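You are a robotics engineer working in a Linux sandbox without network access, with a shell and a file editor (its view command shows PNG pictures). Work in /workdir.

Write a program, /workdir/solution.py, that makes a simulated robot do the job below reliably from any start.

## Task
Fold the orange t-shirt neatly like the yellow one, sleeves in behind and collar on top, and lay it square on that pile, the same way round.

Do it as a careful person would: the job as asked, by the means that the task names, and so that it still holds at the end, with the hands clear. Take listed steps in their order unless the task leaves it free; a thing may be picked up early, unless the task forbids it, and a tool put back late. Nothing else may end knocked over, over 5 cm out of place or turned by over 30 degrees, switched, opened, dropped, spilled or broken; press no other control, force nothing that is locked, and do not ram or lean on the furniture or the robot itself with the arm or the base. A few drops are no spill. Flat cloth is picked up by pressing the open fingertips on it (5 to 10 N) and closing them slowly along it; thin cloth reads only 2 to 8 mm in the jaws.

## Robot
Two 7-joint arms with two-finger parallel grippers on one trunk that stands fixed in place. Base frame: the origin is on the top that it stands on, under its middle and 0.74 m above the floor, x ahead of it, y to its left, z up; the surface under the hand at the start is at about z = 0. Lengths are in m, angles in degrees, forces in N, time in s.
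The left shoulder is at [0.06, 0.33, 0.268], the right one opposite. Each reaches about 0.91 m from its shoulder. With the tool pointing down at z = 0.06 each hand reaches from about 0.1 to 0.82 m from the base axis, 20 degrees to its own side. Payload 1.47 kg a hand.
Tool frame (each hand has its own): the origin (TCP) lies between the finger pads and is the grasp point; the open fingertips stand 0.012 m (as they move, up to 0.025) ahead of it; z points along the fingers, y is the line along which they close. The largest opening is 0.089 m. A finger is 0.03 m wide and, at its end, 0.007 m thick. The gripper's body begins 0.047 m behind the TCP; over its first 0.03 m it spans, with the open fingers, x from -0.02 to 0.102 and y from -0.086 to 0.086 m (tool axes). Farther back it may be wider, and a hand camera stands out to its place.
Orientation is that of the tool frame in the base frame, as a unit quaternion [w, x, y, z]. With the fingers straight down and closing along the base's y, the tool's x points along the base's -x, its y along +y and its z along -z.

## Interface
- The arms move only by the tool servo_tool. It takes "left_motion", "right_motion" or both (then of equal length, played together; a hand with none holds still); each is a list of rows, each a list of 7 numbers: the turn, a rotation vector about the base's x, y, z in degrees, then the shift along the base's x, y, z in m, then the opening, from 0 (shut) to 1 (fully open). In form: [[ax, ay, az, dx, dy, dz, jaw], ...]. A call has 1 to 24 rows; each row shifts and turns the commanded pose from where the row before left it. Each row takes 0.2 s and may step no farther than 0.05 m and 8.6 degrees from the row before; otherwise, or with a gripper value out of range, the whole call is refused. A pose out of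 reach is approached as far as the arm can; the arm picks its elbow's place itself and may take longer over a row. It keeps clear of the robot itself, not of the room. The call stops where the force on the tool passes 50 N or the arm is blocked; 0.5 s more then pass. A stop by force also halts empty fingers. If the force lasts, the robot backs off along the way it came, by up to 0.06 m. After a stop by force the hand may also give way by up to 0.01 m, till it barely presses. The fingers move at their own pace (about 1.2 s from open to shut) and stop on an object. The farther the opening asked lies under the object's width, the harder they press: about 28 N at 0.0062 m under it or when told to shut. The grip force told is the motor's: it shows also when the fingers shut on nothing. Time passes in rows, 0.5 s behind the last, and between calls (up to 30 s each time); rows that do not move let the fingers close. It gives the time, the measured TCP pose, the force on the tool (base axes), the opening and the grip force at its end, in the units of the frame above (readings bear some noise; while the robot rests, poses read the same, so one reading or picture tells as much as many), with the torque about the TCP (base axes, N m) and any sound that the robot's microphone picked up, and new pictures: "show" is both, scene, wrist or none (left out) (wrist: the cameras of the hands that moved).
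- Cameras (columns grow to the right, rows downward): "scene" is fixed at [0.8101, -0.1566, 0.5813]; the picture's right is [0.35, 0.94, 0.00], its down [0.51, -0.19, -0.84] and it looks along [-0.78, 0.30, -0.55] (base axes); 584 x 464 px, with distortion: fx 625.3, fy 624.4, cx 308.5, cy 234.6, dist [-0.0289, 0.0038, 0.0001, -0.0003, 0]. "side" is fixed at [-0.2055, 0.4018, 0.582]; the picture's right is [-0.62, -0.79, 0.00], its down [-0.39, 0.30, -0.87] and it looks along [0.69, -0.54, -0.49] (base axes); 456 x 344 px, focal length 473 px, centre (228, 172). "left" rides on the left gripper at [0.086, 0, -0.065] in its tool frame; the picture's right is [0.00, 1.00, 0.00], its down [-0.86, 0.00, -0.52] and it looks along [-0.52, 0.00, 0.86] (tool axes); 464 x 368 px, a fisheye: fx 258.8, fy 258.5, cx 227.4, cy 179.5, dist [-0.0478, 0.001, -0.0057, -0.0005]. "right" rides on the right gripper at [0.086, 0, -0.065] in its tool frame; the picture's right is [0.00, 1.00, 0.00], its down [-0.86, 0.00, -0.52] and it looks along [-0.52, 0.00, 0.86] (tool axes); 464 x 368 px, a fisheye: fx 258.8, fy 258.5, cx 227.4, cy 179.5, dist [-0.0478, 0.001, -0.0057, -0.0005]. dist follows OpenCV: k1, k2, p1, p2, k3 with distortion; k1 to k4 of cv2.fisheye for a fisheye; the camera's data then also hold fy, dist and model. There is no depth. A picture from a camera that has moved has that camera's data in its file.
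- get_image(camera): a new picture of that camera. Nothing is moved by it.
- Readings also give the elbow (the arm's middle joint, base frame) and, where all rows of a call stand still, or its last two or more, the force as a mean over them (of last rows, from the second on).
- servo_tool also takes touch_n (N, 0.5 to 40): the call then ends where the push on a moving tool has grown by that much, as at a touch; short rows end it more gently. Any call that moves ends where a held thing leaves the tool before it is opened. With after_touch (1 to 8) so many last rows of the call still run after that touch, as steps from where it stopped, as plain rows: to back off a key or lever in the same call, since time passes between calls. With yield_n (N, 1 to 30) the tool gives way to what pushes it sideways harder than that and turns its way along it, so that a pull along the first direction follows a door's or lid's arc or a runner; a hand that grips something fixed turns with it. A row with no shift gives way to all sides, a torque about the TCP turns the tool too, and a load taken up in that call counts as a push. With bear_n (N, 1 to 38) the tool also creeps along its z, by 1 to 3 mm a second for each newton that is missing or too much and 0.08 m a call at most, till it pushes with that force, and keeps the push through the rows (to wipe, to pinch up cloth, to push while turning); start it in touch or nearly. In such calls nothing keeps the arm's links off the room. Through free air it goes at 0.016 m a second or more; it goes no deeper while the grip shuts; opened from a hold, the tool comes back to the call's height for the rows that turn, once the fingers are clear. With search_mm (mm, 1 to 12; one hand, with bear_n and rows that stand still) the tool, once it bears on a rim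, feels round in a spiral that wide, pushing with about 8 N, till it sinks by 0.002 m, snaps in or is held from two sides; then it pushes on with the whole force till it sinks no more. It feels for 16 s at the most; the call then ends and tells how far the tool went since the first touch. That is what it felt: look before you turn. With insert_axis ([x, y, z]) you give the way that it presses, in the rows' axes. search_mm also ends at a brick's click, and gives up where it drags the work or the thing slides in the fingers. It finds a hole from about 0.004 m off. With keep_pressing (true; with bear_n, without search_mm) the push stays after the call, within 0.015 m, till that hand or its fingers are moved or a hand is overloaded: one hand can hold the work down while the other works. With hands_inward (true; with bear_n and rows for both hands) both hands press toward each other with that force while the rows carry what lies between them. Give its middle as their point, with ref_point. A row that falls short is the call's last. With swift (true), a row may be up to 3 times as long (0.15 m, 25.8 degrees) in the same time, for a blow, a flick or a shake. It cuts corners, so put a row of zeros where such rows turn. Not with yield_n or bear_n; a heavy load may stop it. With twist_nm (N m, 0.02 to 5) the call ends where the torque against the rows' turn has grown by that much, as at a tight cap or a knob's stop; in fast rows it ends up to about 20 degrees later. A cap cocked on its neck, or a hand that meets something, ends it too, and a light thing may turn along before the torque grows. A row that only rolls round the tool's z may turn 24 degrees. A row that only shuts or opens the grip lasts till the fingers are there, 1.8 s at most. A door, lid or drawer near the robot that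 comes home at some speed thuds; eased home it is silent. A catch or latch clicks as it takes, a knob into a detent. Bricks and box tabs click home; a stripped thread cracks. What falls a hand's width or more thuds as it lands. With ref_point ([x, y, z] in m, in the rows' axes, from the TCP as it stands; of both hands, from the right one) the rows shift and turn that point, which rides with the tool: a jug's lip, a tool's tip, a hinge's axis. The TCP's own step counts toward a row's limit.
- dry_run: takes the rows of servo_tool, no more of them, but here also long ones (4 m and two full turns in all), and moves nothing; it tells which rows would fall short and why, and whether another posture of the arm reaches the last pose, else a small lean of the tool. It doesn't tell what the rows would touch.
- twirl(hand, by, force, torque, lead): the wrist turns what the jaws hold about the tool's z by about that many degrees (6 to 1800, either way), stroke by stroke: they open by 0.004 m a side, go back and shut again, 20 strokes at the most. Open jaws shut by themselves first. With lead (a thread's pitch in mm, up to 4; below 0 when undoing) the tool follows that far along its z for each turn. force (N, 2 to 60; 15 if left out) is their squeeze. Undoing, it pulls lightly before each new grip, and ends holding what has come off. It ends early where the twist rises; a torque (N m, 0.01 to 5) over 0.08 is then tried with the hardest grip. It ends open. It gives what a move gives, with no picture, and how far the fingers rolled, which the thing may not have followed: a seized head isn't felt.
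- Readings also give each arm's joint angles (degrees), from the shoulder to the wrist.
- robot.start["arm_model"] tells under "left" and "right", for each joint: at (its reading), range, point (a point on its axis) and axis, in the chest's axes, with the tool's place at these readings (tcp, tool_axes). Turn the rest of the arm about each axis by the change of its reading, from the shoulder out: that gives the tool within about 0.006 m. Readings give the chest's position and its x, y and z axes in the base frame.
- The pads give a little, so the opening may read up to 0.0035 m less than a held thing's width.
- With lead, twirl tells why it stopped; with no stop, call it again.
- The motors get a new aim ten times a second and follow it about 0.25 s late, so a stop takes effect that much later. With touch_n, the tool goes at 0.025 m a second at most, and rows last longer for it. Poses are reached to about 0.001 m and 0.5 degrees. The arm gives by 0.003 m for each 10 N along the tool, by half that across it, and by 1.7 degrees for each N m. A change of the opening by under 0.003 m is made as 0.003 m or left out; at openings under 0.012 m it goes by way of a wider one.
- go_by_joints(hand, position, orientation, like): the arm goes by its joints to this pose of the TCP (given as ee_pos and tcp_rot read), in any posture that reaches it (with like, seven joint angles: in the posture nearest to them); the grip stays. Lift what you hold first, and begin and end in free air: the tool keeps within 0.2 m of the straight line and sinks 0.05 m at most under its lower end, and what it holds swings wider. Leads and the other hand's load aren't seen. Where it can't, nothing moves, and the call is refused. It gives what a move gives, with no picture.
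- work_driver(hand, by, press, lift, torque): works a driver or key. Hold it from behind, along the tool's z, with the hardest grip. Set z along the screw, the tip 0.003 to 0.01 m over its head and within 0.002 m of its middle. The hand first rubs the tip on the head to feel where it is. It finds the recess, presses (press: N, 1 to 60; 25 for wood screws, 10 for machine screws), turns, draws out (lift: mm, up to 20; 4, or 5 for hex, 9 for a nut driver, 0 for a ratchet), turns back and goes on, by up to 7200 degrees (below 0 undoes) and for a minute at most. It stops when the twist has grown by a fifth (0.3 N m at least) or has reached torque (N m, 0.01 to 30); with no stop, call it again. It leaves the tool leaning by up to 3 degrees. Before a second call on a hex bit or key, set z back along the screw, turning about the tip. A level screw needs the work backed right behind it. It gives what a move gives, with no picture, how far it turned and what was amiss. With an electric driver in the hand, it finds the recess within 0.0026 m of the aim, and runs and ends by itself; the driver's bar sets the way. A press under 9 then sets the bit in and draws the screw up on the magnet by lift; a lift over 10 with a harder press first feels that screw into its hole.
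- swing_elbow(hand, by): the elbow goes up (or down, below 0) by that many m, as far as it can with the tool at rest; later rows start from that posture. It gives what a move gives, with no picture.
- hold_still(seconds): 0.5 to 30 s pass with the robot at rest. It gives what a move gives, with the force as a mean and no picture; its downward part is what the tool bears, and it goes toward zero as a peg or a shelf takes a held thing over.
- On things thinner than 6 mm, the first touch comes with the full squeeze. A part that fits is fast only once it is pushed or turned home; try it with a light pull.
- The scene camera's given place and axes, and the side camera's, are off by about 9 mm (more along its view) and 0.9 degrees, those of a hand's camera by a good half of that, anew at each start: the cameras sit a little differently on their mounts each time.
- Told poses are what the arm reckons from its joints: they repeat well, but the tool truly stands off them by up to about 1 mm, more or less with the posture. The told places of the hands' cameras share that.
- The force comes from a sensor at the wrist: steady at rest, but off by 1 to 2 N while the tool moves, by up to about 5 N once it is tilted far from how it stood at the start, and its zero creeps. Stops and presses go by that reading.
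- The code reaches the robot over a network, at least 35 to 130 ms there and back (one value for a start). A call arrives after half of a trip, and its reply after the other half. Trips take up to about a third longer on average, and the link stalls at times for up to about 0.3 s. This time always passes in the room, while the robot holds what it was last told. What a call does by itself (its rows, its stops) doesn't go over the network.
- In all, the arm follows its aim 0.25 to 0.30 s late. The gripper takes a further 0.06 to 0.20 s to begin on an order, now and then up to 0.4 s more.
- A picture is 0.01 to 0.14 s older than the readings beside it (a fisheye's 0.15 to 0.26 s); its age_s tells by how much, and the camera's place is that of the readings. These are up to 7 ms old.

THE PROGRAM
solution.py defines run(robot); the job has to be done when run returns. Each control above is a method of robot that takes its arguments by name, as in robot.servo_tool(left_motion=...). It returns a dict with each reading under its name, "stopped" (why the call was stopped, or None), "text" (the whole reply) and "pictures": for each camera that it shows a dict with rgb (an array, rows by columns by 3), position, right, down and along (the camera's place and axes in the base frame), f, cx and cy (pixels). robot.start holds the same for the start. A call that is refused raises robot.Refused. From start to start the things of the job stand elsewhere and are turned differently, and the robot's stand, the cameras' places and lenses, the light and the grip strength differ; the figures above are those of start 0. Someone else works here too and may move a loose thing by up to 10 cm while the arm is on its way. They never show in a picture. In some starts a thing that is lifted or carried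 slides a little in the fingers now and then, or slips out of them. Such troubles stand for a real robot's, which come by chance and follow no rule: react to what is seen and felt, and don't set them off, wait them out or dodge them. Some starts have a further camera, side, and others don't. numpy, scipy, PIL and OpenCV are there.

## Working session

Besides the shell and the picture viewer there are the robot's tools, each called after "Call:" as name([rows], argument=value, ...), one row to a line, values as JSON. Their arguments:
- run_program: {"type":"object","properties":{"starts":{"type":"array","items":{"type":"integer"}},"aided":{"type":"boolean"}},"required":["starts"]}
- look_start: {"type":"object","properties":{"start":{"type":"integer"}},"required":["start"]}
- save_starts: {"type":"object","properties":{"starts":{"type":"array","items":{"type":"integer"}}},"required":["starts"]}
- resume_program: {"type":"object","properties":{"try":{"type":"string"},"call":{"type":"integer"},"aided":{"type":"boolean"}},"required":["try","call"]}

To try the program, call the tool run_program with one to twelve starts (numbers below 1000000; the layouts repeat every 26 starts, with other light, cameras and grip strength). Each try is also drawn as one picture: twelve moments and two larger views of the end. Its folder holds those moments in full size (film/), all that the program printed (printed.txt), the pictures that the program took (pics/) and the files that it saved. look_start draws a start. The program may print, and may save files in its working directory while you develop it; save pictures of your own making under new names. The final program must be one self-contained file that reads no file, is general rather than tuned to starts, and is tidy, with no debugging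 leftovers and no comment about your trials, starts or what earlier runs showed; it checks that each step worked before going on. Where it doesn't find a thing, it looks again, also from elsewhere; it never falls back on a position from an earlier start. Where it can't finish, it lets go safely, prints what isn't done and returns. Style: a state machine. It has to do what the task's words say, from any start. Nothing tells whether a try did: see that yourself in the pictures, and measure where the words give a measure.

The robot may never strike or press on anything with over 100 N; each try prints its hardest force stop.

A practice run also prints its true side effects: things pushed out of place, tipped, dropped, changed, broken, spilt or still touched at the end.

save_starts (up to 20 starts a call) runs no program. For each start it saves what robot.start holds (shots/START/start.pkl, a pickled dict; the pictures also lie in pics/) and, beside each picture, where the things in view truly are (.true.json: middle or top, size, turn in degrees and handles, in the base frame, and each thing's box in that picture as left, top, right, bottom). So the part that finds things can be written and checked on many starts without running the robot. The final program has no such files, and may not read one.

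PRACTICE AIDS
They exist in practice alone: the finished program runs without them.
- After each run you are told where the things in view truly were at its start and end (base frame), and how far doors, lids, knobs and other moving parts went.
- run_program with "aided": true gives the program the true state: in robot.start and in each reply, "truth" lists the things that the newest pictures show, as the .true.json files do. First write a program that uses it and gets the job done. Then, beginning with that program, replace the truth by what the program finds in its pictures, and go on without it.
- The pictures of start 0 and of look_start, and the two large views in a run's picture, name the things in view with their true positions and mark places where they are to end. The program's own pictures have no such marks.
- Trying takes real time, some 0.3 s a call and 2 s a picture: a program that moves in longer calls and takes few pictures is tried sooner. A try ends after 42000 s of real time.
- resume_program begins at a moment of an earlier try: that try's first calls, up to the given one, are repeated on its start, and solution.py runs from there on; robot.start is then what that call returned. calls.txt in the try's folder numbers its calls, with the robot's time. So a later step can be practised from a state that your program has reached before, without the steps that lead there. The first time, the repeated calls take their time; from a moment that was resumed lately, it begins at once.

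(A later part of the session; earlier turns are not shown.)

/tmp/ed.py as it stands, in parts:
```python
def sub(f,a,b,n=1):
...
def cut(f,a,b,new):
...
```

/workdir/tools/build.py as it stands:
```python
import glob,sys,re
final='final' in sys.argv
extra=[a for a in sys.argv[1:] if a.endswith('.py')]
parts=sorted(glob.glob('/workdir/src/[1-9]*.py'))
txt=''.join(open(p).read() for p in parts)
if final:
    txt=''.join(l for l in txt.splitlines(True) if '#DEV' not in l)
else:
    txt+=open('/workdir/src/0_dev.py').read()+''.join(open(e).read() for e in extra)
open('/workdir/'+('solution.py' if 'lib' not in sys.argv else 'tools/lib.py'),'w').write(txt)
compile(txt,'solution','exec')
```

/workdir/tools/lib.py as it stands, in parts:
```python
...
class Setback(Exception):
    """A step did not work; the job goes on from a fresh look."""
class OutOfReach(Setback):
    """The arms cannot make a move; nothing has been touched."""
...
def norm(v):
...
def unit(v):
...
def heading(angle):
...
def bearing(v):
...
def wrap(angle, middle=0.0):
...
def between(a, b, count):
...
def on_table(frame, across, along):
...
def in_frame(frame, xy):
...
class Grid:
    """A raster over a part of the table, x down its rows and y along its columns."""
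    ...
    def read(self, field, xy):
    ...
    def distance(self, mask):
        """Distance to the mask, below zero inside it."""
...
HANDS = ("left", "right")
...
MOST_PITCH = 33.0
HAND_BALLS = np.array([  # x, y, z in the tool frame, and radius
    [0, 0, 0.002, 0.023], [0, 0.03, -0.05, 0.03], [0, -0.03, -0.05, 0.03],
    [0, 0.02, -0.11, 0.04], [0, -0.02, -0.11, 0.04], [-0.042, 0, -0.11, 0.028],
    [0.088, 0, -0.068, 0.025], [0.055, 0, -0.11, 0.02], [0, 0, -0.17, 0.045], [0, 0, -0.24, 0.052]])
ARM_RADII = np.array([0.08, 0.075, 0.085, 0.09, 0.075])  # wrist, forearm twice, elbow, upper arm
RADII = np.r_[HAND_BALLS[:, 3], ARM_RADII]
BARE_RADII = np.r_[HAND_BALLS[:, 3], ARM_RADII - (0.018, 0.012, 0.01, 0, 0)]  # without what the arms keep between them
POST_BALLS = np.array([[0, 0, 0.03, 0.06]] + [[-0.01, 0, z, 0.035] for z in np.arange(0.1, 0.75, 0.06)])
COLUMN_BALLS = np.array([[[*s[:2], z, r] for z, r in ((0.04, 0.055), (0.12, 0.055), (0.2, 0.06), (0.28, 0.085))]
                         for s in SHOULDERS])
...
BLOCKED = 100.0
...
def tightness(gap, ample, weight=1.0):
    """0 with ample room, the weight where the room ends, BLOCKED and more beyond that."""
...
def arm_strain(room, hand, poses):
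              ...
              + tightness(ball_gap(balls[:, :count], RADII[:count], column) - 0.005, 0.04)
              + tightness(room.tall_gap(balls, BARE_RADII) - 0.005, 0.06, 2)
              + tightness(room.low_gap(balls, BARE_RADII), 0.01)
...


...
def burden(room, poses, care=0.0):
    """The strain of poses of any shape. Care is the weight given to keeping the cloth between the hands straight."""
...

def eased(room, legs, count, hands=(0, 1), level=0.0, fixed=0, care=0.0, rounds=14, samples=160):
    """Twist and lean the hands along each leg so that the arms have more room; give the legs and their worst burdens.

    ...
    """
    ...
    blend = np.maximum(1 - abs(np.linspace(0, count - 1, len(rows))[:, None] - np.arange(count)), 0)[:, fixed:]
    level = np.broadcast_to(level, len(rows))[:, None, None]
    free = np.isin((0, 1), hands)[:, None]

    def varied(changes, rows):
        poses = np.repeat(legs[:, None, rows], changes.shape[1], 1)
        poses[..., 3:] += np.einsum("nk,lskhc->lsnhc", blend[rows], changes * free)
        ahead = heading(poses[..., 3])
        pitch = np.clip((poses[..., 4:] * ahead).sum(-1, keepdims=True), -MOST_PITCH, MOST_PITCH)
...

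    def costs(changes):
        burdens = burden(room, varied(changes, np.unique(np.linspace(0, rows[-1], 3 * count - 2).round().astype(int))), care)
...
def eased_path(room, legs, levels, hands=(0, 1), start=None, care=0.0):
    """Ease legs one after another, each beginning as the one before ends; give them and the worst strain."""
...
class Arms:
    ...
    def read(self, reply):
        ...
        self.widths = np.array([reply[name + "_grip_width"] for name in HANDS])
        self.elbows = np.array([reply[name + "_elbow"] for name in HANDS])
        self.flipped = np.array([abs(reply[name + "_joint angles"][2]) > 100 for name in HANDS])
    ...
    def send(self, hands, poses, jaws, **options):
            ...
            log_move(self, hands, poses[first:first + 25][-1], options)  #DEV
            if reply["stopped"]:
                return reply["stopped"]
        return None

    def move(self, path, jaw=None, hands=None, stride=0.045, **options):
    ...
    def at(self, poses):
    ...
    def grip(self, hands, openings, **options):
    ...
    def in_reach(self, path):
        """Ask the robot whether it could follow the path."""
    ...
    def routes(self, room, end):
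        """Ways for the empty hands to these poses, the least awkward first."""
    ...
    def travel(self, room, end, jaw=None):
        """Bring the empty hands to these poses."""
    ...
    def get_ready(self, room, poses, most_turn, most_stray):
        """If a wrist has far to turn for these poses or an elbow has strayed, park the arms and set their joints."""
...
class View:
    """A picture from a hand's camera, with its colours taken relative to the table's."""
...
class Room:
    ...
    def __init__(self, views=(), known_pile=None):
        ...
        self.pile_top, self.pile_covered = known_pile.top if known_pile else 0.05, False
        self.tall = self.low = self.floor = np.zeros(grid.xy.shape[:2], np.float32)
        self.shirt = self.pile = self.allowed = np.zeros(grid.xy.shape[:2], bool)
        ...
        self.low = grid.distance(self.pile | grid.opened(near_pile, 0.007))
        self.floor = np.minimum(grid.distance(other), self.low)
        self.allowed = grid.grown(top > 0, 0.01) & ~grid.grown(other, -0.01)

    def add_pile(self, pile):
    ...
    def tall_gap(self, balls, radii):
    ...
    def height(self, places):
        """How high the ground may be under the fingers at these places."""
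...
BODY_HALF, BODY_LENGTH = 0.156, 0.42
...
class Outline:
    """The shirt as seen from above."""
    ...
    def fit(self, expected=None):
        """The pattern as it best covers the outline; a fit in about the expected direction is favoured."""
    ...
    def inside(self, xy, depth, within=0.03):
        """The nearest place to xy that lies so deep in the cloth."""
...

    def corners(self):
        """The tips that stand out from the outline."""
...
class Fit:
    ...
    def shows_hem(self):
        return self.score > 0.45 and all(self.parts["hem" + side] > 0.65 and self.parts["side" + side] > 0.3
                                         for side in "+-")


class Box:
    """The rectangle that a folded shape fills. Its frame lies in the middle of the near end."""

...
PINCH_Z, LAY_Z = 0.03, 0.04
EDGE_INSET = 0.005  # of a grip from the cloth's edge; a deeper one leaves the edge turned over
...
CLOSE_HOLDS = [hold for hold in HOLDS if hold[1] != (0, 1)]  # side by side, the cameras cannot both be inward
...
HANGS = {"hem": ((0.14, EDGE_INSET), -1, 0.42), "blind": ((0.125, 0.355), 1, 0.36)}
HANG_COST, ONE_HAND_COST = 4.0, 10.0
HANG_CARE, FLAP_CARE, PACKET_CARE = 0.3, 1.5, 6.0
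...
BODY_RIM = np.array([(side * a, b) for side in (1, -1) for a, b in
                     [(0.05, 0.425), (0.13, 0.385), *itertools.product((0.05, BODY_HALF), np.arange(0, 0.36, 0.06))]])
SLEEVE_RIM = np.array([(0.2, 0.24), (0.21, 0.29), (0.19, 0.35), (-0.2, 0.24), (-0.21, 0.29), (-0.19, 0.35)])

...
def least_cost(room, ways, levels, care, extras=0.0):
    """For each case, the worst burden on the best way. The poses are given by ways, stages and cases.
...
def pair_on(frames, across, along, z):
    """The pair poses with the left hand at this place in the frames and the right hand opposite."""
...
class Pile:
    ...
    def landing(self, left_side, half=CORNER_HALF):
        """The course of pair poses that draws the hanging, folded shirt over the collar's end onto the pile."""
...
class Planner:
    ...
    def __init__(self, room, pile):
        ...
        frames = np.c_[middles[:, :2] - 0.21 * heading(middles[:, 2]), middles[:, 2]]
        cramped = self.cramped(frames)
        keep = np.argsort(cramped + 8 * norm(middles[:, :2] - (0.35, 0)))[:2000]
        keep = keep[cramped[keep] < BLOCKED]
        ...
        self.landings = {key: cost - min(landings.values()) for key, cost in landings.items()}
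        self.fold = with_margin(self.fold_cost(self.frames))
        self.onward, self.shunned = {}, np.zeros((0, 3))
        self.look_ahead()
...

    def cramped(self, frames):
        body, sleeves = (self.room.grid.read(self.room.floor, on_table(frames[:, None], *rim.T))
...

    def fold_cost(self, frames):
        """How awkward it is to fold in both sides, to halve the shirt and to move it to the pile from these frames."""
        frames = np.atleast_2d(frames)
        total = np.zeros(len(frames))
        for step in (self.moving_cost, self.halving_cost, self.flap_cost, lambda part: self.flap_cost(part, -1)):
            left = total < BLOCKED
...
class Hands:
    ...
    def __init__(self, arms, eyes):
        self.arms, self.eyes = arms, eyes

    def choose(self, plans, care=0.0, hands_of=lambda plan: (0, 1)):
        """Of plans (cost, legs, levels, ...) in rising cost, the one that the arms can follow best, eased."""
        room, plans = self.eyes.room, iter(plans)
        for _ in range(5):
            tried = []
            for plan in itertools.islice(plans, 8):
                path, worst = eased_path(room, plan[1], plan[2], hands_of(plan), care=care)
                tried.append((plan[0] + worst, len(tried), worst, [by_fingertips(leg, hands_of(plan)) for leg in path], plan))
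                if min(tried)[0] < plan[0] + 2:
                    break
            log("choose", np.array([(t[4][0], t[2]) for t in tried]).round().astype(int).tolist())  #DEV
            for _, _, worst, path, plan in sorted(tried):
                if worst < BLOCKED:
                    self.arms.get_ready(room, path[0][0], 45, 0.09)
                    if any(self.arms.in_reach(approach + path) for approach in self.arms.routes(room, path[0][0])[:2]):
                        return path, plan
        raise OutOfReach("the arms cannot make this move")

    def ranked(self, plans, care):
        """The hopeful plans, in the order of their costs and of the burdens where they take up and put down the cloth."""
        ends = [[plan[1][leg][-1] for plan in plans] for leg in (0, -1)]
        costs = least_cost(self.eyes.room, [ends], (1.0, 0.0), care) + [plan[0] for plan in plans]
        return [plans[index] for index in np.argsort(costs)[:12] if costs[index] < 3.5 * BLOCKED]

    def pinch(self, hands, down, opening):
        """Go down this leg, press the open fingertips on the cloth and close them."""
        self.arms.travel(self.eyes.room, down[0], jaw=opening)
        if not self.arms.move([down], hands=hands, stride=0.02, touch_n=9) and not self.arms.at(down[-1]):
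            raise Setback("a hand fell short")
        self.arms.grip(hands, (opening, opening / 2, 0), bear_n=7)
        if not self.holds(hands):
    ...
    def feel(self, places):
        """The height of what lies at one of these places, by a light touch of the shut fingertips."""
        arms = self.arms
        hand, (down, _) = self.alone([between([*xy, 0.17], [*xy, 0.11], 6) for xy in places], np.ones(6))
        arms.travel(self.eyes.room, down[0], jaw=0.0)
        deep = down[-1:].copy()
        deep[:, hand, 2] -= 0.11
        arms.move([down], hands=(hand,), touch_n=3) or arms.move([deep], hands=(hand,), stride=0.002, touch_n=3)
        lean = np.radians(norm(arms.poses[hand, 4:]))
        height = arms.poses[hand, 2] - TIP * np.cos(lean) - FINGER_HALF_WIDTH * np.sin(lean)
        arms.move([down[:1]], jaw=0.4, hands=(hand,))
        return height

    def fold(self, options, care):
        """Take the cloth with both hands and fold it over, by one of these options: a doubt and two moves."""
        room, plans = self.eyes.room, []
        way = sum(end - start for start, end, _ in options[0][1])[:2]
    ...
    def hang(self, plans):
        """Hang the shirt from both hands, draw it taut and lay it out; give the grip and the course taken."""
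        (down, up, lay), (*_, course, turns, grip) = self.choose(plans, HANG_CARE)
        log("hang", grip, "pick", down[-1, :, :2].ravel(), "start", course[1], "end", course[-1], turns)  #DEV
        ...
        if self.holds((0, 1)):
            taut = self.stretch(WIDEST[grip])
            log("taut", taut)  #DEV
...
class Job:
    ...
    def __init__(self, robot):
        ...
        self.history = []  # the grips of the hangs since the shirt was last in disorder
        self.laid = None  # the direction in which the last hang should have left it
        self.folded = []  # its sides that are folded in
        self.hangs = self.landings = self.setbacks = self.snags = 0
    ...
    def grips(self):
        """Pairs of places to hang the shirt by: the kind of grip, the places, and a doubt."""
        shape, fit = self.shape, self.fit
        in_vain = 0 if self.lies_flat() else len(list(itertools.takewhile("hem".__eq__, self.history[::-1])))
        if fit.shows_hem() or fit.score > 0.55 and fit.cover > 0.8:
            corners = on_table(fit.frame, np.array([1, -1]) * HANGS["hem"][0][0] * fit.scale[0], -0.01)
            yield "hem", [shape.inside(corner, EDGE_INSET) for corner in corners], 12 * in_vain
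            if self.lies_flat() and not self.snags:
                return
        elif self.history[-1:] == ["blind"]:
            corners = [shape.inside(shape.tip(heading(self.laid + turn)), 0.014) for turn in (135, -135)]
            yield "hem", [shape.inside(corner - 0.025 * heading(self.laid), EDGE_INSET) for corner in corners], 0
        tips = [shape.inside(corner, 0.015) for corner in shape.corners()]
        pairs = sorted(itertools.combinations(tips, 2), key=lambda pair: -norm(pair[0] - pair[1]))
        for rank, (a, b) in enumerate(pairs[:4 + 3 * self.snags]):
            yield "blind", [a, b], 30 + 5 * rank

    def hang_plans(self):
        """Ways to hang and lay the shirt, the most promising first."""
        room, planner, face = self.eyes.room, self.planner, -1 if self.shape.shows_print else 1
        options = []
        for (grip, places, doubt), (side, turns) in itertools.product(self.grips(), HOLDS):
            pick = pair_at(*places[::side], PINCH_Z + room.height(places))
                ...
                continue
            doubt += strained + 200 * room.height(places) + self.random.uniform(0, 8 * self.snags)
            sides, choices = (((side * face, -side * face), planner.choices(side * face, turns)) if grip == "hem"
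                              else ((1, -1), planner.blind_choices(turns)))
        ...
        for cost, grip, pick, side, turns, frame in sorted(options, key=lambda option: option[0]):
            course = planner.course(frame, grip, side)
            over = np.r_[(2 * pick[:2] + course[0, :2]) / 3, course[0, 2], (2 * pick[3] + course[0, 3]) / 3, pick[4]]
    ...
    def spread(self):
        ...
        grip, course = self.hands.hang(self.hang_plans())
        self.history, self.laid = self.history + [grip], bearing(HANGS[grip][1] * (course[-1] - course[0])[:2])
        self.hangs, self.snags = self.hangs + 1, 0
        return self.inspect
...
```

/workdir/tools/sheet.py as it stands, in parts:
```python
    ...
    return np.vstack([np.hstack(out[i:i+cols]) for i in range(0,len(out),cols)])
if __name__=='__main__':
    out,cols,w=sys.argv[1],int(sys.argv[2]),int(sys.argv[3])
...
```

View /workdir/view/a.png

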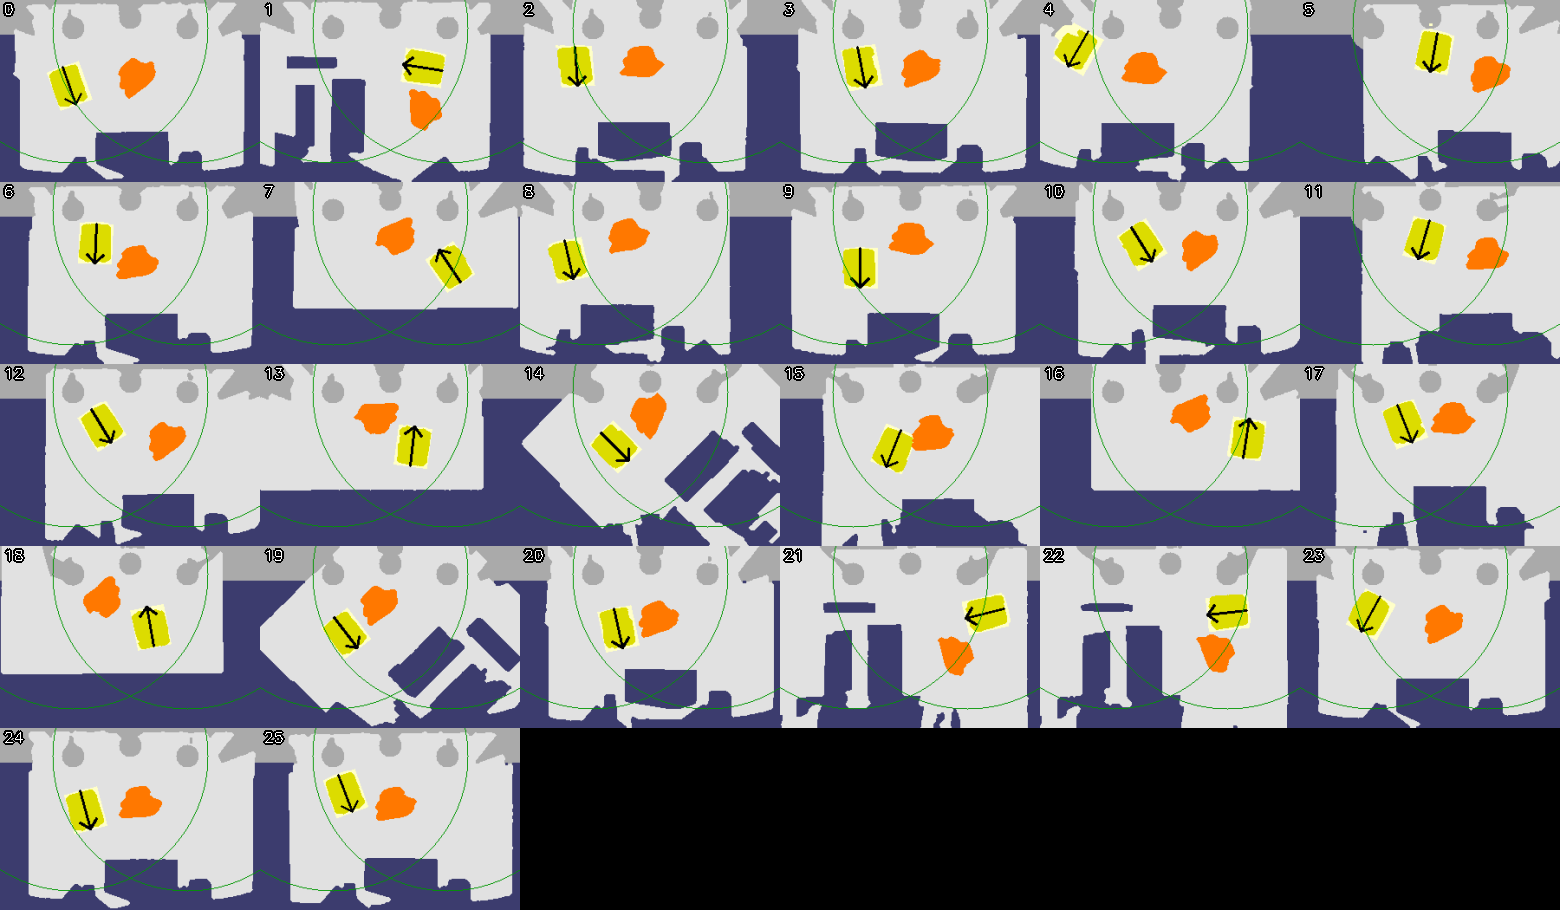

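```bash
cd /workdir; ls runs/024_start133/film | tr '\n' ' '; python - <<'E'
import sys,cv2,glob,numpy as np; sys.path.insert(0,'tools')
from sheet import sheet
print(cv2.imread('runs/024_start133/film.png').shape)
E
python tools/zoom.py 024 'result' 300 0.16
```

```text
00_0s.png 01_18s.png 02_38s.png 03_56s.png 04_99s.png 05_119s.png 06_158s.png 07_196s.png 08_231s.png 09_275s.png 10_326s.png 11_371s.png (1000, 1280, 3)
```

View /workdir/view/a.png

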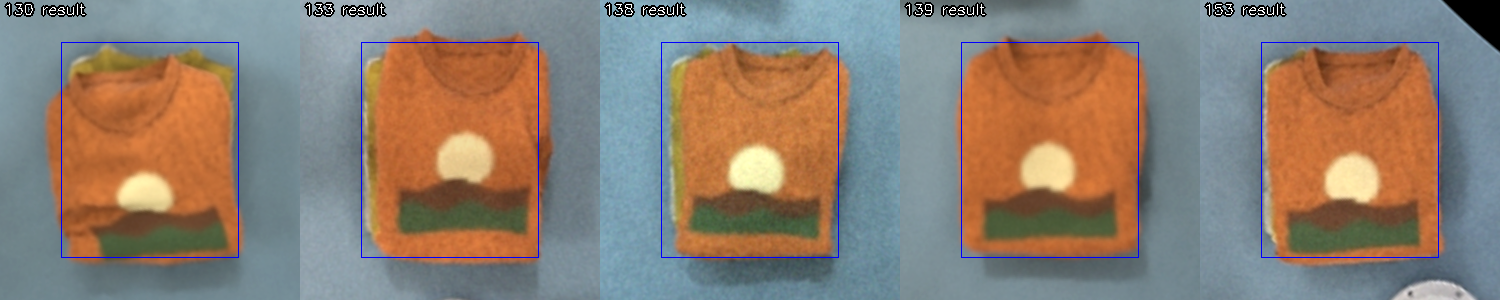

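```bash
cd /workdir; grep -B7 -m1 -E 'SETBACK' runs/024_start131/log.txt | cut -c1-330 | sed -E 's/stopped in row/SIR/'; echo; grep -h -E 'blocked' runs/02[2-4]_start*/log.txt | grep mv | wc -l; grep -E 'blocked' runs/02[2-4]_start*/log.txt | grep mv | cut -c1-140; echo; grep -B6 'hand fell short' runs/024_start136/log.txt | cut -c1-260 | tail -4;  grep -B6 'cloth slipped' runs/024_start132/log.txt | sed -E 's/ e\[[^]]*\] j\[[^]]*\]//g' | cut -c1-200
```

```text
  mv t=93  touch_n | l [644, 201, 31, 203, -7, -3] f[0, 0, 1] w35.2 e[30, 31, 45] j[3, 44, 11, 87, -4, 56, 36] | r [429, 127, 33, 216, 21, 16] f[0, 0, 0] w36.0 e[26, -25, 47] j[14, 38, 38, 116, -81, 24, 78]
  mv t=100  bear_n | l [645, 200, 27, 203, -7, -3] f[0, -1, 7] w4.4 e[30, 31, 44] j[3, 44, 11, 87, -4, 55, 36] | r [431, 131, 30, 216, 22, 16] f[-2, 0, 8] w6.4 e[26, -25, 47] j[14, 39, 37, 115, -82, 24, 78]
  mv t=104  | l [735, 139, 430, 195, 22, -39] f[0, -1, -1] w4.4 e[24, 34, 51] j[-9, 28, 23, 65, 27, 62, 16] | r [522, 53, 436, 195, 5, 19] f[0, 0, 0] w6.0 e[23, -31, 51] j[-12, 30, 72, 67, -21, 83, 37]
  mv t=107 SIR 13 (right hand): the force on the tool changed by as much as was asked; the commanded pose now lies on the row's line, as far along as the tool got touch_n | l [756, 148, 430, 195, 22, -39] f[-3, -2, -1] w4.4 e[27, 34, 48] j[-8, 34, 22, 55, 25, 66, 18] SHORT 22 | r [500, 43, 436, 195, 5, 19] f[3, 1, 0] 
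  mv t=108  | l [755, 148, 430, 195, 22, -39] f[-2, -2, -1] w4.4 e[26, 34, 49] j[-8, 33, 22, 56, 25, 65, 17] | r [501, 45, 435, 195, 4, 19] f[2, 1, 0] w4.8 e[21, -33, 53] j[-20, 25, 76, 75, -16, 80, 36]
taut 0.136
  mv t=112 SIR 13 (right hand): the arm was blocked (forearm on something outside); the commanded pose is now the measured one | l [674, 456, 65, 196, 7, -6] f[-1, -1, 0] w4.4 e[27, 39, 47] j[-17, 37, 4, 94, 8, 44, -3] SHORT 32 | r [424, 364, 82, 193, 4, 41] f[0, 0, 0] w4.8 e[28, -16, 36] j[31, 64, 41, 75, -36, 17, 60
SETBACK SIR 13 (right hand): the arm was blocked (forearm on something outside); the commanded pose is now the measured one

2
runs/022_start103/log.txt:  mv t=310 stopped in row 8 (left hand): the arm was blocked (hand on the other arm); the commanded pose is now th
runs/024_start131/log.txt:  mv t=112 stopped in row 13 (right hand): the arm was blocked (forearm on something outside); the commanded pose 

  mv t=660  touch_n | l [147, 266, 32, 144, -25, 18] f[0, 0, 1] w36.0 e[0, 32, 56] j[14, -20, 26, 174, 11, 56, -8] | r [520, -2, 31, 322, 1, -1] f[0, 0, 0] w35.5 e[28, -30, 46] j[0, 42, 41, 104, -38, 48, -82]
  mv t=667  bear_n | l [146, 267, 30, 144, -25, 19] f[1, 2, 9] w4.7 e[0, 32, 56] j[14, -20, 27, 174, 11, 56, -8] | r [522, 1, 28, 323, 1, -1] f[-1, 0, 7] w4.7 e[29, -29, 46] j[0, 43, 41, 103, -39, 48, -82]
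  mv t=668  | l [144, 266, 44, 144, -25, 18] f[0, 1, 0] w2.7 e[-2, 33, 55] j[15, -24, 26, 174, 12, 60, -9] SHORT 426 | r [516, -7, 64, 323, 1, -1] f[0, 0, 0] w4.7 e[27, -30, 48] j[-3, 38, 44, 105, -35, 51, -84] SHORT 391
SETBACK a hand fell short
  mv t=170  bear_n | l [198, 64, 29, 173, 11, -2] f[0, 2, 7] w2.9 | r [440, 44, 28, 353, -8, 1] f[0, 1, 8] w1.6
  mv t=176  | l [379, -27, 500, 35, -7, -13] f[0, 0, -1] w2.3 | r [183, -172, 495, 215, 1, 1] f[0, 0, 0] w0.0
  mv t=178  | l [391, -175, 494, -16, -7, -33] f[0, 0, -1] w2.3 | r [149, -132, 496, 166, 10, 8] f[0, 0, 0] w0.0
  mv t=184  | l [513, 218, 41, 7, -8, -15] f[0, 0, 0] w2.3 | r [240, 271, 37, 165, 2, 34] f[-1, -1, 0] w0.0
  mv t=186  | l [512, 218, 41, 7, -8, -15] f[0, 0, 0] w31.2 | r [239, 271, 37, 165, 3, 34] f[-1, -1, 0] w30.7
  mv t=187  | l [520, 247, 111, 7, -8, -15] f[0, 0, 0] w31.2 | r [247, 300, 107, 165, 3, 34] f[-1, 0, -1] w30.7
SETBACK the cloth slipped from the fingers
```

```bash
cd /workdir; grep -h '^dry' runs/02[2-4]_start*/log.txt | sed -E 's/.*\(row [0-9]+: ([^;]*);.*/\1/' | sort | uniq -c; cat > /tmp/pk.py <<'E'
import sys,re; sys.path.insert(0,'/workdir/tools')
import lib; from lib import *
from replan import stashed
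from terms import terms
np.set_printoptions(precision=3,suppress=True,linewidth=200)
run,s=sys.argv[1:3]; r,pile,d=stashed(run,s,int(sys.argv[3])); r.add_pile(pile)
fr=np.array(eval(sys.argv[4])); half=.07
class E: room=r
H=Hands(None,E)
plans=[]
for side,turns in CLOSE_HOLDS:
    pick=pair_on(fr,side*half,.016,PINCH_Z+.006); course=pile.landing(-side,half)
    plans.append(H.hanging(0,pick,pair_on(fr,side*half,.09,course[0,2]),course,turns))
ends=[[p[1][l][-1] for p in plans] for l in (0,-1)]
c=least_cost(r,[ends],(1.,0.),PACKET_CARE)
for i in np.argsort(c)[:3]:
    p=plans[i]; path,w=eased_path(r,p[1],p[2],care=PACKET_CARE)
    print(p[-1],round(c[i]),round(w),[terms(r,l) for l in path],'\n  end',path[-1][-1].round(2).tolist(),'raw',terms(r,p[1][-1][-1:]))
E
grep -m1 ^packet runs/024_start136/log.txt; python /tmp/pk.py 024 136 3 "$(grep -m1 ^packet runs/024_start136/log.txt | sed -E 's/packet \[ *([^]]*)\].*/\1/; s/ +/,/g')"; python /tmp/pk.py 024 134 2 0.356,0.074,241.7
```

```text
      2 joint 7 at its end (1 is at the shoulder)
     59 the arm would meet the other arm
     11 the arm would meet the robot's body
packet [  0.334   0.139 227.45 ] 0.192 0.209 0.988 [0.005 0.002 0.002 0.003]
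(0, 0) 6 3 ['', '', ''] 
  end [[0.17, -0.12, 0.07, 83.43, 3.23, -31.75], [0.17, -0.26, 0.07, 85.16, -22.05, -14.24]] raw Lpost@0=-31
(1, 0) 8 8 ['Lwrist@2=3', 'Lwrist@6=0', ''] 
  end [[0.17, -0.12, 0.07, 256.36, -3.07, -18.6], [0.17, -0.26, 0.07, 86.57, -21.72, -13.92]] raw Lpost@0=-31
(1, 1) 8 8 ['Lwrist@2=4 arms@2=5', 'Lwrist@6=0 arms@0=5', 'arms@10=1'] 
  end [[0.17, -0.12, 0.07, 257.61, -2.91, -25.23], [0.17, -0.26, 0.07, 267.92, -21.08, -13.56]] raw Lpost@0=-19 arms@0=-2
(0, 0) 529 199 ['', 'Lfar@12=-28'] 
  end [[0.35, -0.55, 0.3, 59.57, 23.42, -71.81], [0.28, -0.67, 0.3, 61.54, 10.37, -7.12]] raw Lpost@0=-29 Lothercol@0=-107 arms@0=-3 elbow@0=-18
(1, 0) 900 260 ['Rwrist@0=-32'] 
  end [[0.41, 0.03, 0.04, 154.22, -20.66, 9.98], [0.29, 0.09, 0.04, 46.7, 22.63, 24.02]] raw Lfar@0=-4 Lwrist@0=-136 Lpost@0=-64 Lothercol@0=-93 Llow@0=2
(1, 2) 900 970 ['', 'Lfar@12=-137 Lwrist@12=-134 Lothercol@11=-5 Rwrist@12=-268'] 
  end [[0.28, -0.67, 0.3, 399.57, 22.27, -86.64], [0.35, -0.55, 0.3, 595.38, -0.77, -13.64]] raw Lfar@0=-4 Lwrist@0=-136 Lpost@0=-64 Lothercol@0=-93 Llow@0=2 Rwrist@0=-256
```

```bash
cd /workdir; cat > /tmp/hv.py <<'E'
import sys,re; sys.path.insert(0,'/workdir/tools')
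import lib; from lib import *
from replan import stashed
from terms import terms
np.set_printoptions(precision=3,suppress=True,linewidth=200)
r,pile,d=stashed('024','135',3); r.add_pile(pile)
class E: room=r
H=Hands(None,E)
def ch(plans,care):
    for p in plans:
        path,w=eased_path(r,p[1],p[2],care=care); print(round(w),[terms(r,l) for l in path],path[-1][-1].round(2).tolist())
        leg=np.concatenate(p[1]); lv=np.concatenate([np.broadcast_to(l,len(g)) for l,g in zip(p[2],p[1])]); t=time.time()
        (q,),(w,)=eased(r,leg[None],4,level=lv,care=care,rounds=30,samples=200); print('  whole',round(w),terms(r,q),q[-1].round(2).tolist(),time.time()-t)
    sys.exit()
import time
H.choose=ch
fr=np.array([.57,.046,244.8]); across=np.array([.062,-.074]); length=.43; crease=length-pile.length-.008
starts,ends=(on_table(fr,across,a) for a in (.008,min(2*crease-.008,length-.03)))
H.fold([(0,[(np.r_[s,PINCH_Z+.002],np.r_[e,.05],.135) for s,e in zip(starts,ends)])],PACKET_CARE/2)
E
python /tmp/hv.py
```

```text
109 ['Rtall@2=0', 'Rtall@11=-3'] [[0.34, -0.28, 0.05, -25.25, 31.27, -30.51], [0.46, -0.33, 0.05, 153.87, -20.12, -20.25]]
  whole 110 Rtall@14=-3 [[0.34, -0.28, 0.05, -24.03, 30.54, -31.52], [0.46, -0.33, 0.05, 153.99, -21.65, -19.6]] 1.1368181705474854
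109 ['Rtall@2=0', 'Rtall@11=-3'] [[0.34, -0.28, 0.05, -25.11, 29.81, -33.0], [0.46, -0.33, 0.05, 330.2, -19.53, -18.22]]
  whole 109 Rtall@14=-3 [[0.34, -0.28, 0.05, -23.97, 30.15, -32.93], [0.46, -0.33, 0.05, 331.59, -21.62, -18.35]] 1.2064156532287598
110 ['Rtall@2=0', 'Rtall@11=-3'] [[0.34, -0.28, 0.05, 153.28, 35.08, -31.59], [0.46, -0.33, 0.05, 153.94, -11.85, -18.41]]
  whole 110 Rtall@14=-3 [[0.34, -0.28, 0.05, 155.53, 32.93, -30.42], [0.46, -0.33, 0.05, 151.98, -13.63, -18.05]] 1.1550612449645996
```

```bash
cd /workdir; cat tools/ed.py; cat > /tmp/e25.py <<'E'
import sys; sys.path.insert(0,'/workdir/tools')
from ed import *
# ---- arms
sub('3_arms','''            if reply["stopped"]:
                return reply["stopped"]
        return None
''','''            if reply["stopped"] or not self.at(poses[first:first + 25][-1]):
                return reply["stopped"]
        return None
''')
sub('3_arms','''        self.elbows = np.array(''','''        self.pushes = np.array([reply[name + "_contact_force"][2] for name in HANDS])
        self.elbows = np.array(''')
# ---- model
sub('2_model','''BARE_RADII = np.r_[HAND_BALLS[:, 3], ARM_RADII - (0.018, 0.012, 0.01, 0, 0)]  # without what the arms keep between them
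''','''BARE_RADII = np.r_[HAND_BALLS[:, 3], ARM_RADII - (0.018, 0.012, 0.01, 0, 0)]  # without what the arms keep between them
STRAY_RADII = BARE_RADII + np.r_[np.zeros(len(HAND_BALLS)), 0, 0.01, 0.025, 0.03, 0]  # the arm places its elbow itself
''')
sub('2_model','room.tall_gap(balls, BARE_RADII)','room.tall_gap(balls, STRAY_RADII)')
sub('2_model','''def eased(room''','''def leant(poses, changes, level, hands):
    """Rows of poses with these hands twisted and leant further, but kept level as far as each row asks."""
    free = np.isin((0, 1), hands)[:, None]
    poses = np.concatenate([poses[..., :3] + 0 * changes, poses[..., 3:] + changes * free], -1)
    ahead = heading(poses[..., 3])
    pitch = np.clip((poses[..., 4:] * ahead).sum(-1, keepdims=True), -MOST_PITCH, MOST_PITCH)
    poses[..., 4:] += level[:, None, None] * free * (pitch * ahead - poses[..., 4:])
    return poses


def eased(room''')
cut('2_model','''    level = np.broadcast_to(level, len(rows))[:, None, None]''','''    def costs(changes):''','''    level = np.broadcast_to(level, len(rows))
    free = np.isin((0, 1), hands)[:, None]

    def varied(changes, rows):
        return leant(legs[:, None, rows], np.einsum("nk,lskhc->lsnhc", blend[rows], changes), level[rows], hands)

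''')
open('/workdir/src/2_model.py','a').write('''

def variations(room, path, levels, hands, random, care=0.0):
    """Paths in which the hands lean a little otherwise than in this one, as far as the model leaves room."""
    poses, ends = np.concatenate(path), np.cumsum([len(leg) for leg in path])[:-1]
    level = np.concatenate([np.broadcast_to(level, len(leg)) for leg, level in zip(path, levels)])
    for _ in range(300):
        changes = random.normal(0, (4, 11, 11), (2, 2, 3)) * (random.uniform(size=(2, 2, 1)) < 0.6)
        varied = leant(poses, between(*changes, len(poses)), level, hands)
        if burden(room, varied, care).max() < BLOCKED:
            yield np.split(varied, ends)
''')
# ---- room
sub('4_sight','self.tall = self.low = self.floor = np.zeros','self.tall = self.low = self.bare = self.floor = np.zeros')
sub('4_sight','''        self.floor = np.minimum(grid.distance(other), self.low)
''','''        self.bare = grid.distance(other)
        self.floor = np.minimum(self.bare, self.low)
''')
# ---- outline
sub('5_shirt','''    def corners(self):''','''    def edges(self):
        """Straight stretches of the outline that begin at a corner: their two ends, and how unlike the hem each is."""
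        contour = max(cv2.findContours(self.mask.astype(np.uint8), cv2.RETR_EXTERNAL, cv2.CHAIN_APPROX_NONE)[0], key=len)
        ring = ndimage.gaussian_filter1d(self.grid.xy[contour[:, 0, 1], contour[:, 0, 0]], 1.5, axis=0, mode="wrap")
        run = np.r_[0, np.cumsum(norm(np.diff(ring, axis=0)))]
        ring = np.stack([np.interp(np.arange(0, run[-1], 0.004), run, part) for part in ring.T], -1)
        bend = wrap(bearing(np.roll(ring, -10, 0) - ring) - bearing(ring - np.roll(ring, 10, 0)))
        bend *= np.sign(bend.sum())
        is_corner = (bend > 45) & (bend == ndimage.maximum_filter1d(bend, 15, mode="wrap"))
        for first, way in itertools.product(np.flatnonzero(is_corner), (1, -1)):
            onward = (first + way * np.arange(90)) % len(ring)
            stretch, found = ring[onward] - ring[first], []
            for last in np.flatnonzero(norm(stretch) > 0.17):
                crooked = abs(in_frame([0, 0, bearing(stretch[last])], stretch[:last])[0]).max()
                askew = abs(bend[first] - 90) + (abs(bend[onward[last]] - 90) if is_corner[onward[last]] else 90)
                found.append((400 * crooked + 0.08 * askew + 70 * abs(norm(stretch[last]) - 2 * BODY_HALF), onward[last]))
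            if found:
                yield ring[first], ring[min(found)[1]], min(found)[0]

    def corners(self):''')
sub('5_shirt','''class Box:''','''class Box:''')
sub('5_shirt','''                                         for side in "+-")
''','''                                         for side in "+-")

    def shows_shoulders(self):
        return self.score > 0.6 and self.cover > 0.85 and min(self.parts["shoulder" + side] for side in "+-") > 0.4
''')
# ---- planner
sub('6_plan','HANG_COST, ONE_HAND_COST = 4.0, 10.0','HANG_COST, ONE_HAND_COST, OVER_PILE_COST = 4.0, 10.0, 12.0')
sub('6_plan','''SLEEVE_RIM =''','''HEM_RIM = BODY_RIM[BODY_RIM[:, 1] < 0.1]
SLEEVE_RIM =''')
sub('6_plan','''        cramped = self.cramped(frames)
        keep''','''        cramped = np.minimum(self.cramped(frames), self.over_pile(frames))
        keep''')
sub('6_plan','''        self.fold = with_margin(self.fold_cost(self.frames))
''','''        self.fold = with_margin(self.fold_cost(self.frames)) + self.cramped(self.frames) - cramped[keep]
''')
cut('6_plan','''    def cramped(self, frames):''','''    def fold_cost''','''    def clearance(self, field, frames, rim):
        return self.room.grid.read(field, on_table(frames[:, None], *rim.T)).min(1)

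    def cramped(self, frames, field=None):
        """How short of room the flat shirt is in these frames."""
        body, sleeves = (self.clearance(self.room.floor if field is None else field, frames, rim) for rim in (BODY_RIM, SLEEVE_RIM))
        return tightness(body + 0.012, 0.06, 8) + tightness(sleeves + 0.05, 0.075, 4)

    def over_pile(self, frames):
        """The same for a shirt that is only to be taken up again, and may lie on the pile but for its hem."""
        return OVER_PILE_COST + self.cramped(frames, self.room.bare) + tightness(self.clearance(self.room.low, frames, HEM_RIM), 0.06, 8)

''')
sub('6_plan','''        total = np.zeros(len(frames))
        for step''','''        total = 2 * BLOCKED * (self.clearance(self.room.floor, frames, BODY_RIM) < -0.025)
        for step''')
# ---- hands
cut('8_hands','''        self.arms, self.eyes = arms, eyes''','''    def ranked''','''        self.arms, self.eyes = arms, eyes
        self.random = np.random.default_rng(2)

    def choose(self, plans, care=0.0, hands_of=lambda plan: (0, 1)):
        """Of plans (cost, legs, levels, ...) in rising cost, the one that the arms can follow best, eased."""
        room, plans = self.eyes.room, iter(plans)
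        for _ in range(5):
            tried = []
            for plan in itertools.islice(plans, 8):
                path, worst = eased_path(room, plan[1], plan[2], hands_of(plan), care=care)
                tried.append((plan[0] + worst, len(tried), worst, path, plan))
                if min(tried)[0] < plan[0] + 2:
                    break
            log("choose", np.array([(t[4][0], t[2]) for t in tried]).round().astype(int).tolist()) if tried else 0  #DEV
            for _, _, worst, path, plan in sorted(tried):
                if worst < BLOCKED:
                    others = variations(room, path, plan[2], hands_of(plan), self.random, care)
                    for legs in itertools.chain([path], itertools.islice(others, 12)):
                        legs = [by_fingertips(leg, hands_of(plan)) for leg in legs]
                        self.arms.get_ready(room, path[0][0], 45, 0.09) if legs is None else None
                        if self.can_follow(legs):
                            return legs, plan
        raise OutOfReach("the arms cannot make this move")

    def can_follow(self, path):
        return any(self.arms.in_reach(approach + path) for approach in self.arms.routes(self.eyes.room, path[0][0])[:2])

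''')
sub('8_hands','''                        self.arms.get_ready(room, path[0][0], 45, 0.09) if legs is None else None
''','')
sub('8_hands','''                    others = variations(''','''                    self.arms.get_ready(room, path[0][0], 45, 0.09)
                    others = variations(''')
cut('8_hands','''        self.arms.travel(self.eyes.room, down[0], jaw=opening)''','''        self.arms.grip(hands, (opening, opening / 2''','''        arms = self.arms
        arms.travel(self.eyes.room, down[0], jaw=opening)
        free = arms.pushes
        arms.move([down], hands=hands, stride=0.02, touch_n=9)
        if norm(arms.poses - down[-1])[list(hands)].max() < 0:
            pass
        if norm((arms.poses - down[-1])[:, :2]).max() > 0.015:
            raise Setback("a hand fell short")
        for hand in hands:
            if arms.poses[hand, 2] > PINCH_Z + 0.014 and arms.pushes[hand] < free[hand] + 3:
                lower = arms.poses.copy()
                lower[hand, 2] = PINCH_Z + 0.004
                arms.move([lower[None]], hands=(hand,), stride=0.004, touch_n=4)
''')
sub('8_hands','''        if norm(arms.poses - down[-1])[list(hands)].max() < 0:
            pass
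''','')
sub('8_hands','''        self.arms.grip(hands, (opening, opening / 2''','''        arms.grip(hands, (opening, opening / 2''')
sub('8_hands','''        (down, up, lay), (*_, course, turns, grip) = self.choose(plans, HANG_CARE)''','''        (down, up, lay), (*_, course, turns, grip) = self.choose(plans, HANG_CARE)''')
sub('8_hands','WIDEST[grip]','WIDEST[GRIPS[grip]]')
sub('6_plan','''HANG_COST, ONE''','''GRIPS = {"hem": "hem", "edge": "hem", "shoulders": "blind", "tips": "blind"}  # as which way each grip is reckoned
HANG_COST, ONE''')
# ---- job
cut('9_job','''        shape, fit = self.shape, self.fit
        in_vain''','''    def hang_plans''','''        shape, fit = self.shape, self.fit
        in_vain = 0 if self.lies_flat() else len(list(itertools.takewhile("hem".__eq__, self.history[::-1])))
        if fit.shows_hem():
            corners = on_table(fit.frame, np.array([1, -1]) * HANGS["hem"][0][0] * fit.scale[0], -0.01)
            yield "hem", [shape.inside(corner, EDGE_INSET) for corner in corners], 12 * in_vain
        if fit.shows_shoulders():
            corners = on_table(fit.frame, np.array([1, -1]) * 0.13, 0.362 * fit.scale[1])
            yield "shoulders", [shape.inside(corner, 0.012) for corner in corners], 16
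        if self.history:
            edges = [(a, b, doubt + 20 * np.exp(-(abs(in_frame(self.gripped, (a + b) / 2)[1]) / 0.1) ** 2))
                     for a, b, doubt in shape.edges()]
            for a, b, doubt in sorted(edges, key=lambda edge: edge[2])[:4 + 2 * self.snags]:
                ends = a + 0.017 * unit(b - a), b + 0.017 * unit(a - b)
                yield "edge", [shape.inside(end, EDGE_INSET + 0.002) for end in ends], 10 + doubt + 30 * (fit.score > 0.7)
        tips = [shape.inside(corner, 0.015) for corner in shape.corners()]
        pairs = sorted(itertools.combinations(tips, 2), key=lambda pair: -norm(pair[0] - pair[1]))
        for rank, (a, b) in enumerate(pairs[:4 + 3 * self.snags]):
            yield "tips", [a, b], 45 + 5 * rank + 30 * (fit.score > 0.7)

''')
sub('9_job','''planner.choices(side * face, turns)) if grip == "hem"''','''planner.choices(side * face, turns)) if GRIPS[grip] == "hem"''')
sub('9_job','course = planner.course(frame, grip, side)','course = planner.course(frame, GRIPS[grip], side)')
sub('9_job','''doubt += strained + 200 * room.height(places)''','''doubt += strained + 400 * room.height(places)''')
sub('9_job','''        self.history, self.laid = self.history + [grip], bearing(HANGS[grip][1] * (course[-1] - course[0])[:2])
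''','''        self.gripped = np.r_[course[-1, :2], bearing((course[-1] - course[0])[:2])]
        self.laid = None if grip == "edge" else self.gripped[2] + 180 * (grip == "hem")
        self.history.append(grip)
''')
sub('9_job','''        self.laid = None  # the direction in which the last hang should have left it
''','''        self.gripped = None  # the frame at which the last hang ended
        self.laid = None  # the direction in which it should have left the shirt
''')
E
python /tmp/e25.py && python tools/build.py lib && cat > tools/edges.py <<'E'
"""edges.py RUN: best edge grips on the stashed looks that are not flat"""
import sys,glob,pickle,re; sys.path.insert(0,'/workdir/tools')
import lib; from lib import *
from sheet import sheet
def shape_of(f):
    d=pickle.load(open(f,'rb')); g=Grid(d['low'],d['low']+.84,.002); m=np.unpackbits(d['mask'])[:np.prod(d['size'])].reshape(d['size'])>0
    g.xy=d['low']+np.stack(np.indices(m.shape),-1)*.002
    s=Outline(g,m,m&False); v=View(d['picture']); v.axes=d['axes']; s.view,s.z=v,d['z']; return s,d
if __name__=='__main__':
  ims=[];L=[]
  for D in sorted(glob.glob(f'/workdir/runs/{sys.argv[1]}_start*')):
    log_=open(D+'/log.txt').read().split('\n'); grip=None
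    for i,l in enumerate(log_):
        if l.startswith('hang ') and 'packet' not in l:
            a,b=[np.array(x.split(),float) for x in re.findall(r'(?:start|end) \[([^]]*)\]',l)]; grip=np.r_[b[:2],bearing((b-a)[:2])]
        if l.startswith('STATE fold') or l.startswith('STATE fetch'): grip=None
        m=re.match(r'  pic (\d+) look',l)
        if m and grip is not None:
            sc=float(re.search(r'\] ([-0-9.]+) [0-9.]+ \[',log_[i+1])[1])
            if sc>.5 : grip=None; continue
            s,d=shape_of(D+'/s%02d_look.pkl'%int(m[1])); im=shape_image(s)
            E=sorted([(q+20*np.exp(-(in_frame(grip,(a+b)/2)[1]/.1)**2),*a,*b) for a,b,q in s.edges()])
            P=lambda p:tuple(map(int,((np.array(p)-s.middle)/.002+150)[::-1]))
            cv2.line(im,P(on_table(grip,.1,0)),P(on_table(grip,-.1,0)),(0,0,0),2)
            for e,c in list(zip(E,((0,255,0),(255,255,0))))[::-1]: cv2.line(im,P(e[1:3]),P(e[3:5]),c,3); cv2.circle(im,P(e[1:3]),7,c,2)
            ims.append(im); L.append(D[-3:]+':'+m[1]+' %.0f'%(E[0][0] if E else -1)); grip=None
  cv2.imwrite('/workdir/view/a.png',sheet(ims[:40],10,156,L))
E
python tools/edges.py 024
```

```text
def sub(f,a,b,n=1):
    t=open(f).read(); assert t.count(a)>=1,(f,a[:50]); open(f,'w').write(t.replace(a,b) if n==0 else t.replace(a,b,n))
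def cut(f,a,b,new):
    t=open(f).read(); i=t.index(a); j=t.index(b,i) if b else len(t); open(f,'w').write(t[:i]+new+t[j:])Traceback (most recent call last):
  File "/tmp/e25.py", line 4, in <module>
    sub('3_arms','''            if reply["stopped"]:
    ~~~^^^^^^^^^^^^^^^^^^^^^^^^^^^^^^^^^^^^^^^^^^^^^
                    return reply["stopped"]
                    ^^^^^^^^^^^^^^^^^^^^^^^
    ...<3 lines>...
            return None
            ^^^^^^^^^^^
    ''')
    ^^^^
  File "/workdir/tools/ed.py", line 2, in sub
    t=open(f).read(); assert t.count(a)>=1,(f,a[:50]); open(f,'w').write(t.replace(a,b) if n==0 else t.replace(a,b,n))
      ~~~~^^^
FileNotFoundError: [Errno 2] No such file or directory: '3_arms'
python3.13: can't open file '/workdir/tools/edges.py': [Errno 2] No such file or directory
```

View /workdir/view/a.png

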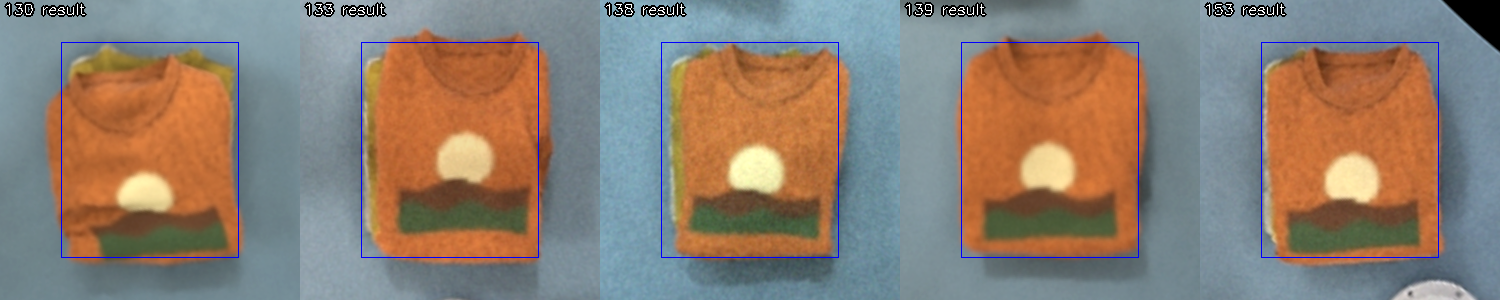

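```bash
cd /workdir; diff -rq src old/src_024; cat > tools/ed.py <<'E'
def _p(f): return f if '/' in f else f'/workdir/src/{f}.py'
def sub(f,a,b,n=1):
    f=_p(f); t=open(f).read(); assert t.count(a)>=1,(f,a[:50]); open(f,'w').write(t.replace(a,b) if n==0 else t.replace(a,b,n))
def cut(f,a,b,new):
    f=_p(f); t=open(f).read(); i=t.index(a); j=t.index(b,i) if b else len(t); open(f,'w').write(t[:i]+new+t[j:])
E
cat > tools/edges.py <<'E'
"""edges.py RUN: best edge grips on the stashed looks that are not flat"""
import sys,glob,pickle,re; sys.path.insert(0,'/workdir/tools')
import lib; from lib import *
from sheet import sheet
def shape_of(f):
    d=pickle.load(open(f,'rb')); g=Grid(d['low'],d['low']+.84,.002); m=np.unpackbits(d['mask'])[:np.prod(d['size'])].reshape(d['size'])>0
    g.xy=d['low']+np.stack(np.indices(m.shape),-1)*.002
    s=Outline(g,m,m&False); v=View(d['picture']); v.axes=d['axes']; s.view,s.z=v,d['z']; return s,d
if __name__=='__main__':
  ims=[];L=[]
  for D in sorted(glob.glob(f'/workdir/runs/{sys.argv[1]}_start*')):
    log_=open(D+'/log.txt').read().split('\n'); grip=None
    for i,l in enumerate(log_):
        if l.startswith('hang ') and 'packet' not in l:
            a,b=[np.array(x.split(),float) for x in re.findall(r'(?:start|end) \[([^]]*)\]',l)]; grip=np.r_[b[:2],bearing((b-a)[:2])]
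        if l.startswith('STATE fold') or l.startswith('STATE fetch'): grip=None
        m=re.match(r'  pic (\d+) look',l)
        if m and grip is not None:
            sc=float(re.search(r'\] ([-0-9.]+) [0-9.]+ \[',log_[i+1])[1])
            if sc>.5 : grip=None; continue
            s,d=shape_of(D+'/s%02d_look.pkl'%int(m[1])); im=shape_image(s)
            E=sorted([(q+20*np.exp(-(in_frame(grip,(a+b)/2)[1]/.1)**2),*a,*b) for a,b,q in s.edges()])
            P=lambda p:tuple(map(int,((np.array(p)-s.middle)/.002+150)[::-1]))
            cv2.line(im,P(on_table(grip,.1,0)),P(on_table(grip,-.1,0)),(0,0,0),2)
            for e,c in list(zip(E,((0,255,0),(255,255,0))))[::-1]: cv2.line(im,P(e[1:3]),P(e[3:5]),c,3); cv2.circle(im,P(e[1:3]),7,c,2)
            ims.append(im); L.append(D[-3:]+':'+m[1]+' %.0f'%(E[0][0] if E else -1)); grip=None
  cv2.imwrite('/workdir/view/a.png',sheet(ims[:40],10,156,L))
E
rm -f view/a.png; python /tmp/e25.py && python tools/build.py lib && python tools/edges.py 024; ls -l view/a.png
```

```text
-rw-r--r-- 1 agent agent 1421586 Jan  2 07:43 view/a.png
```

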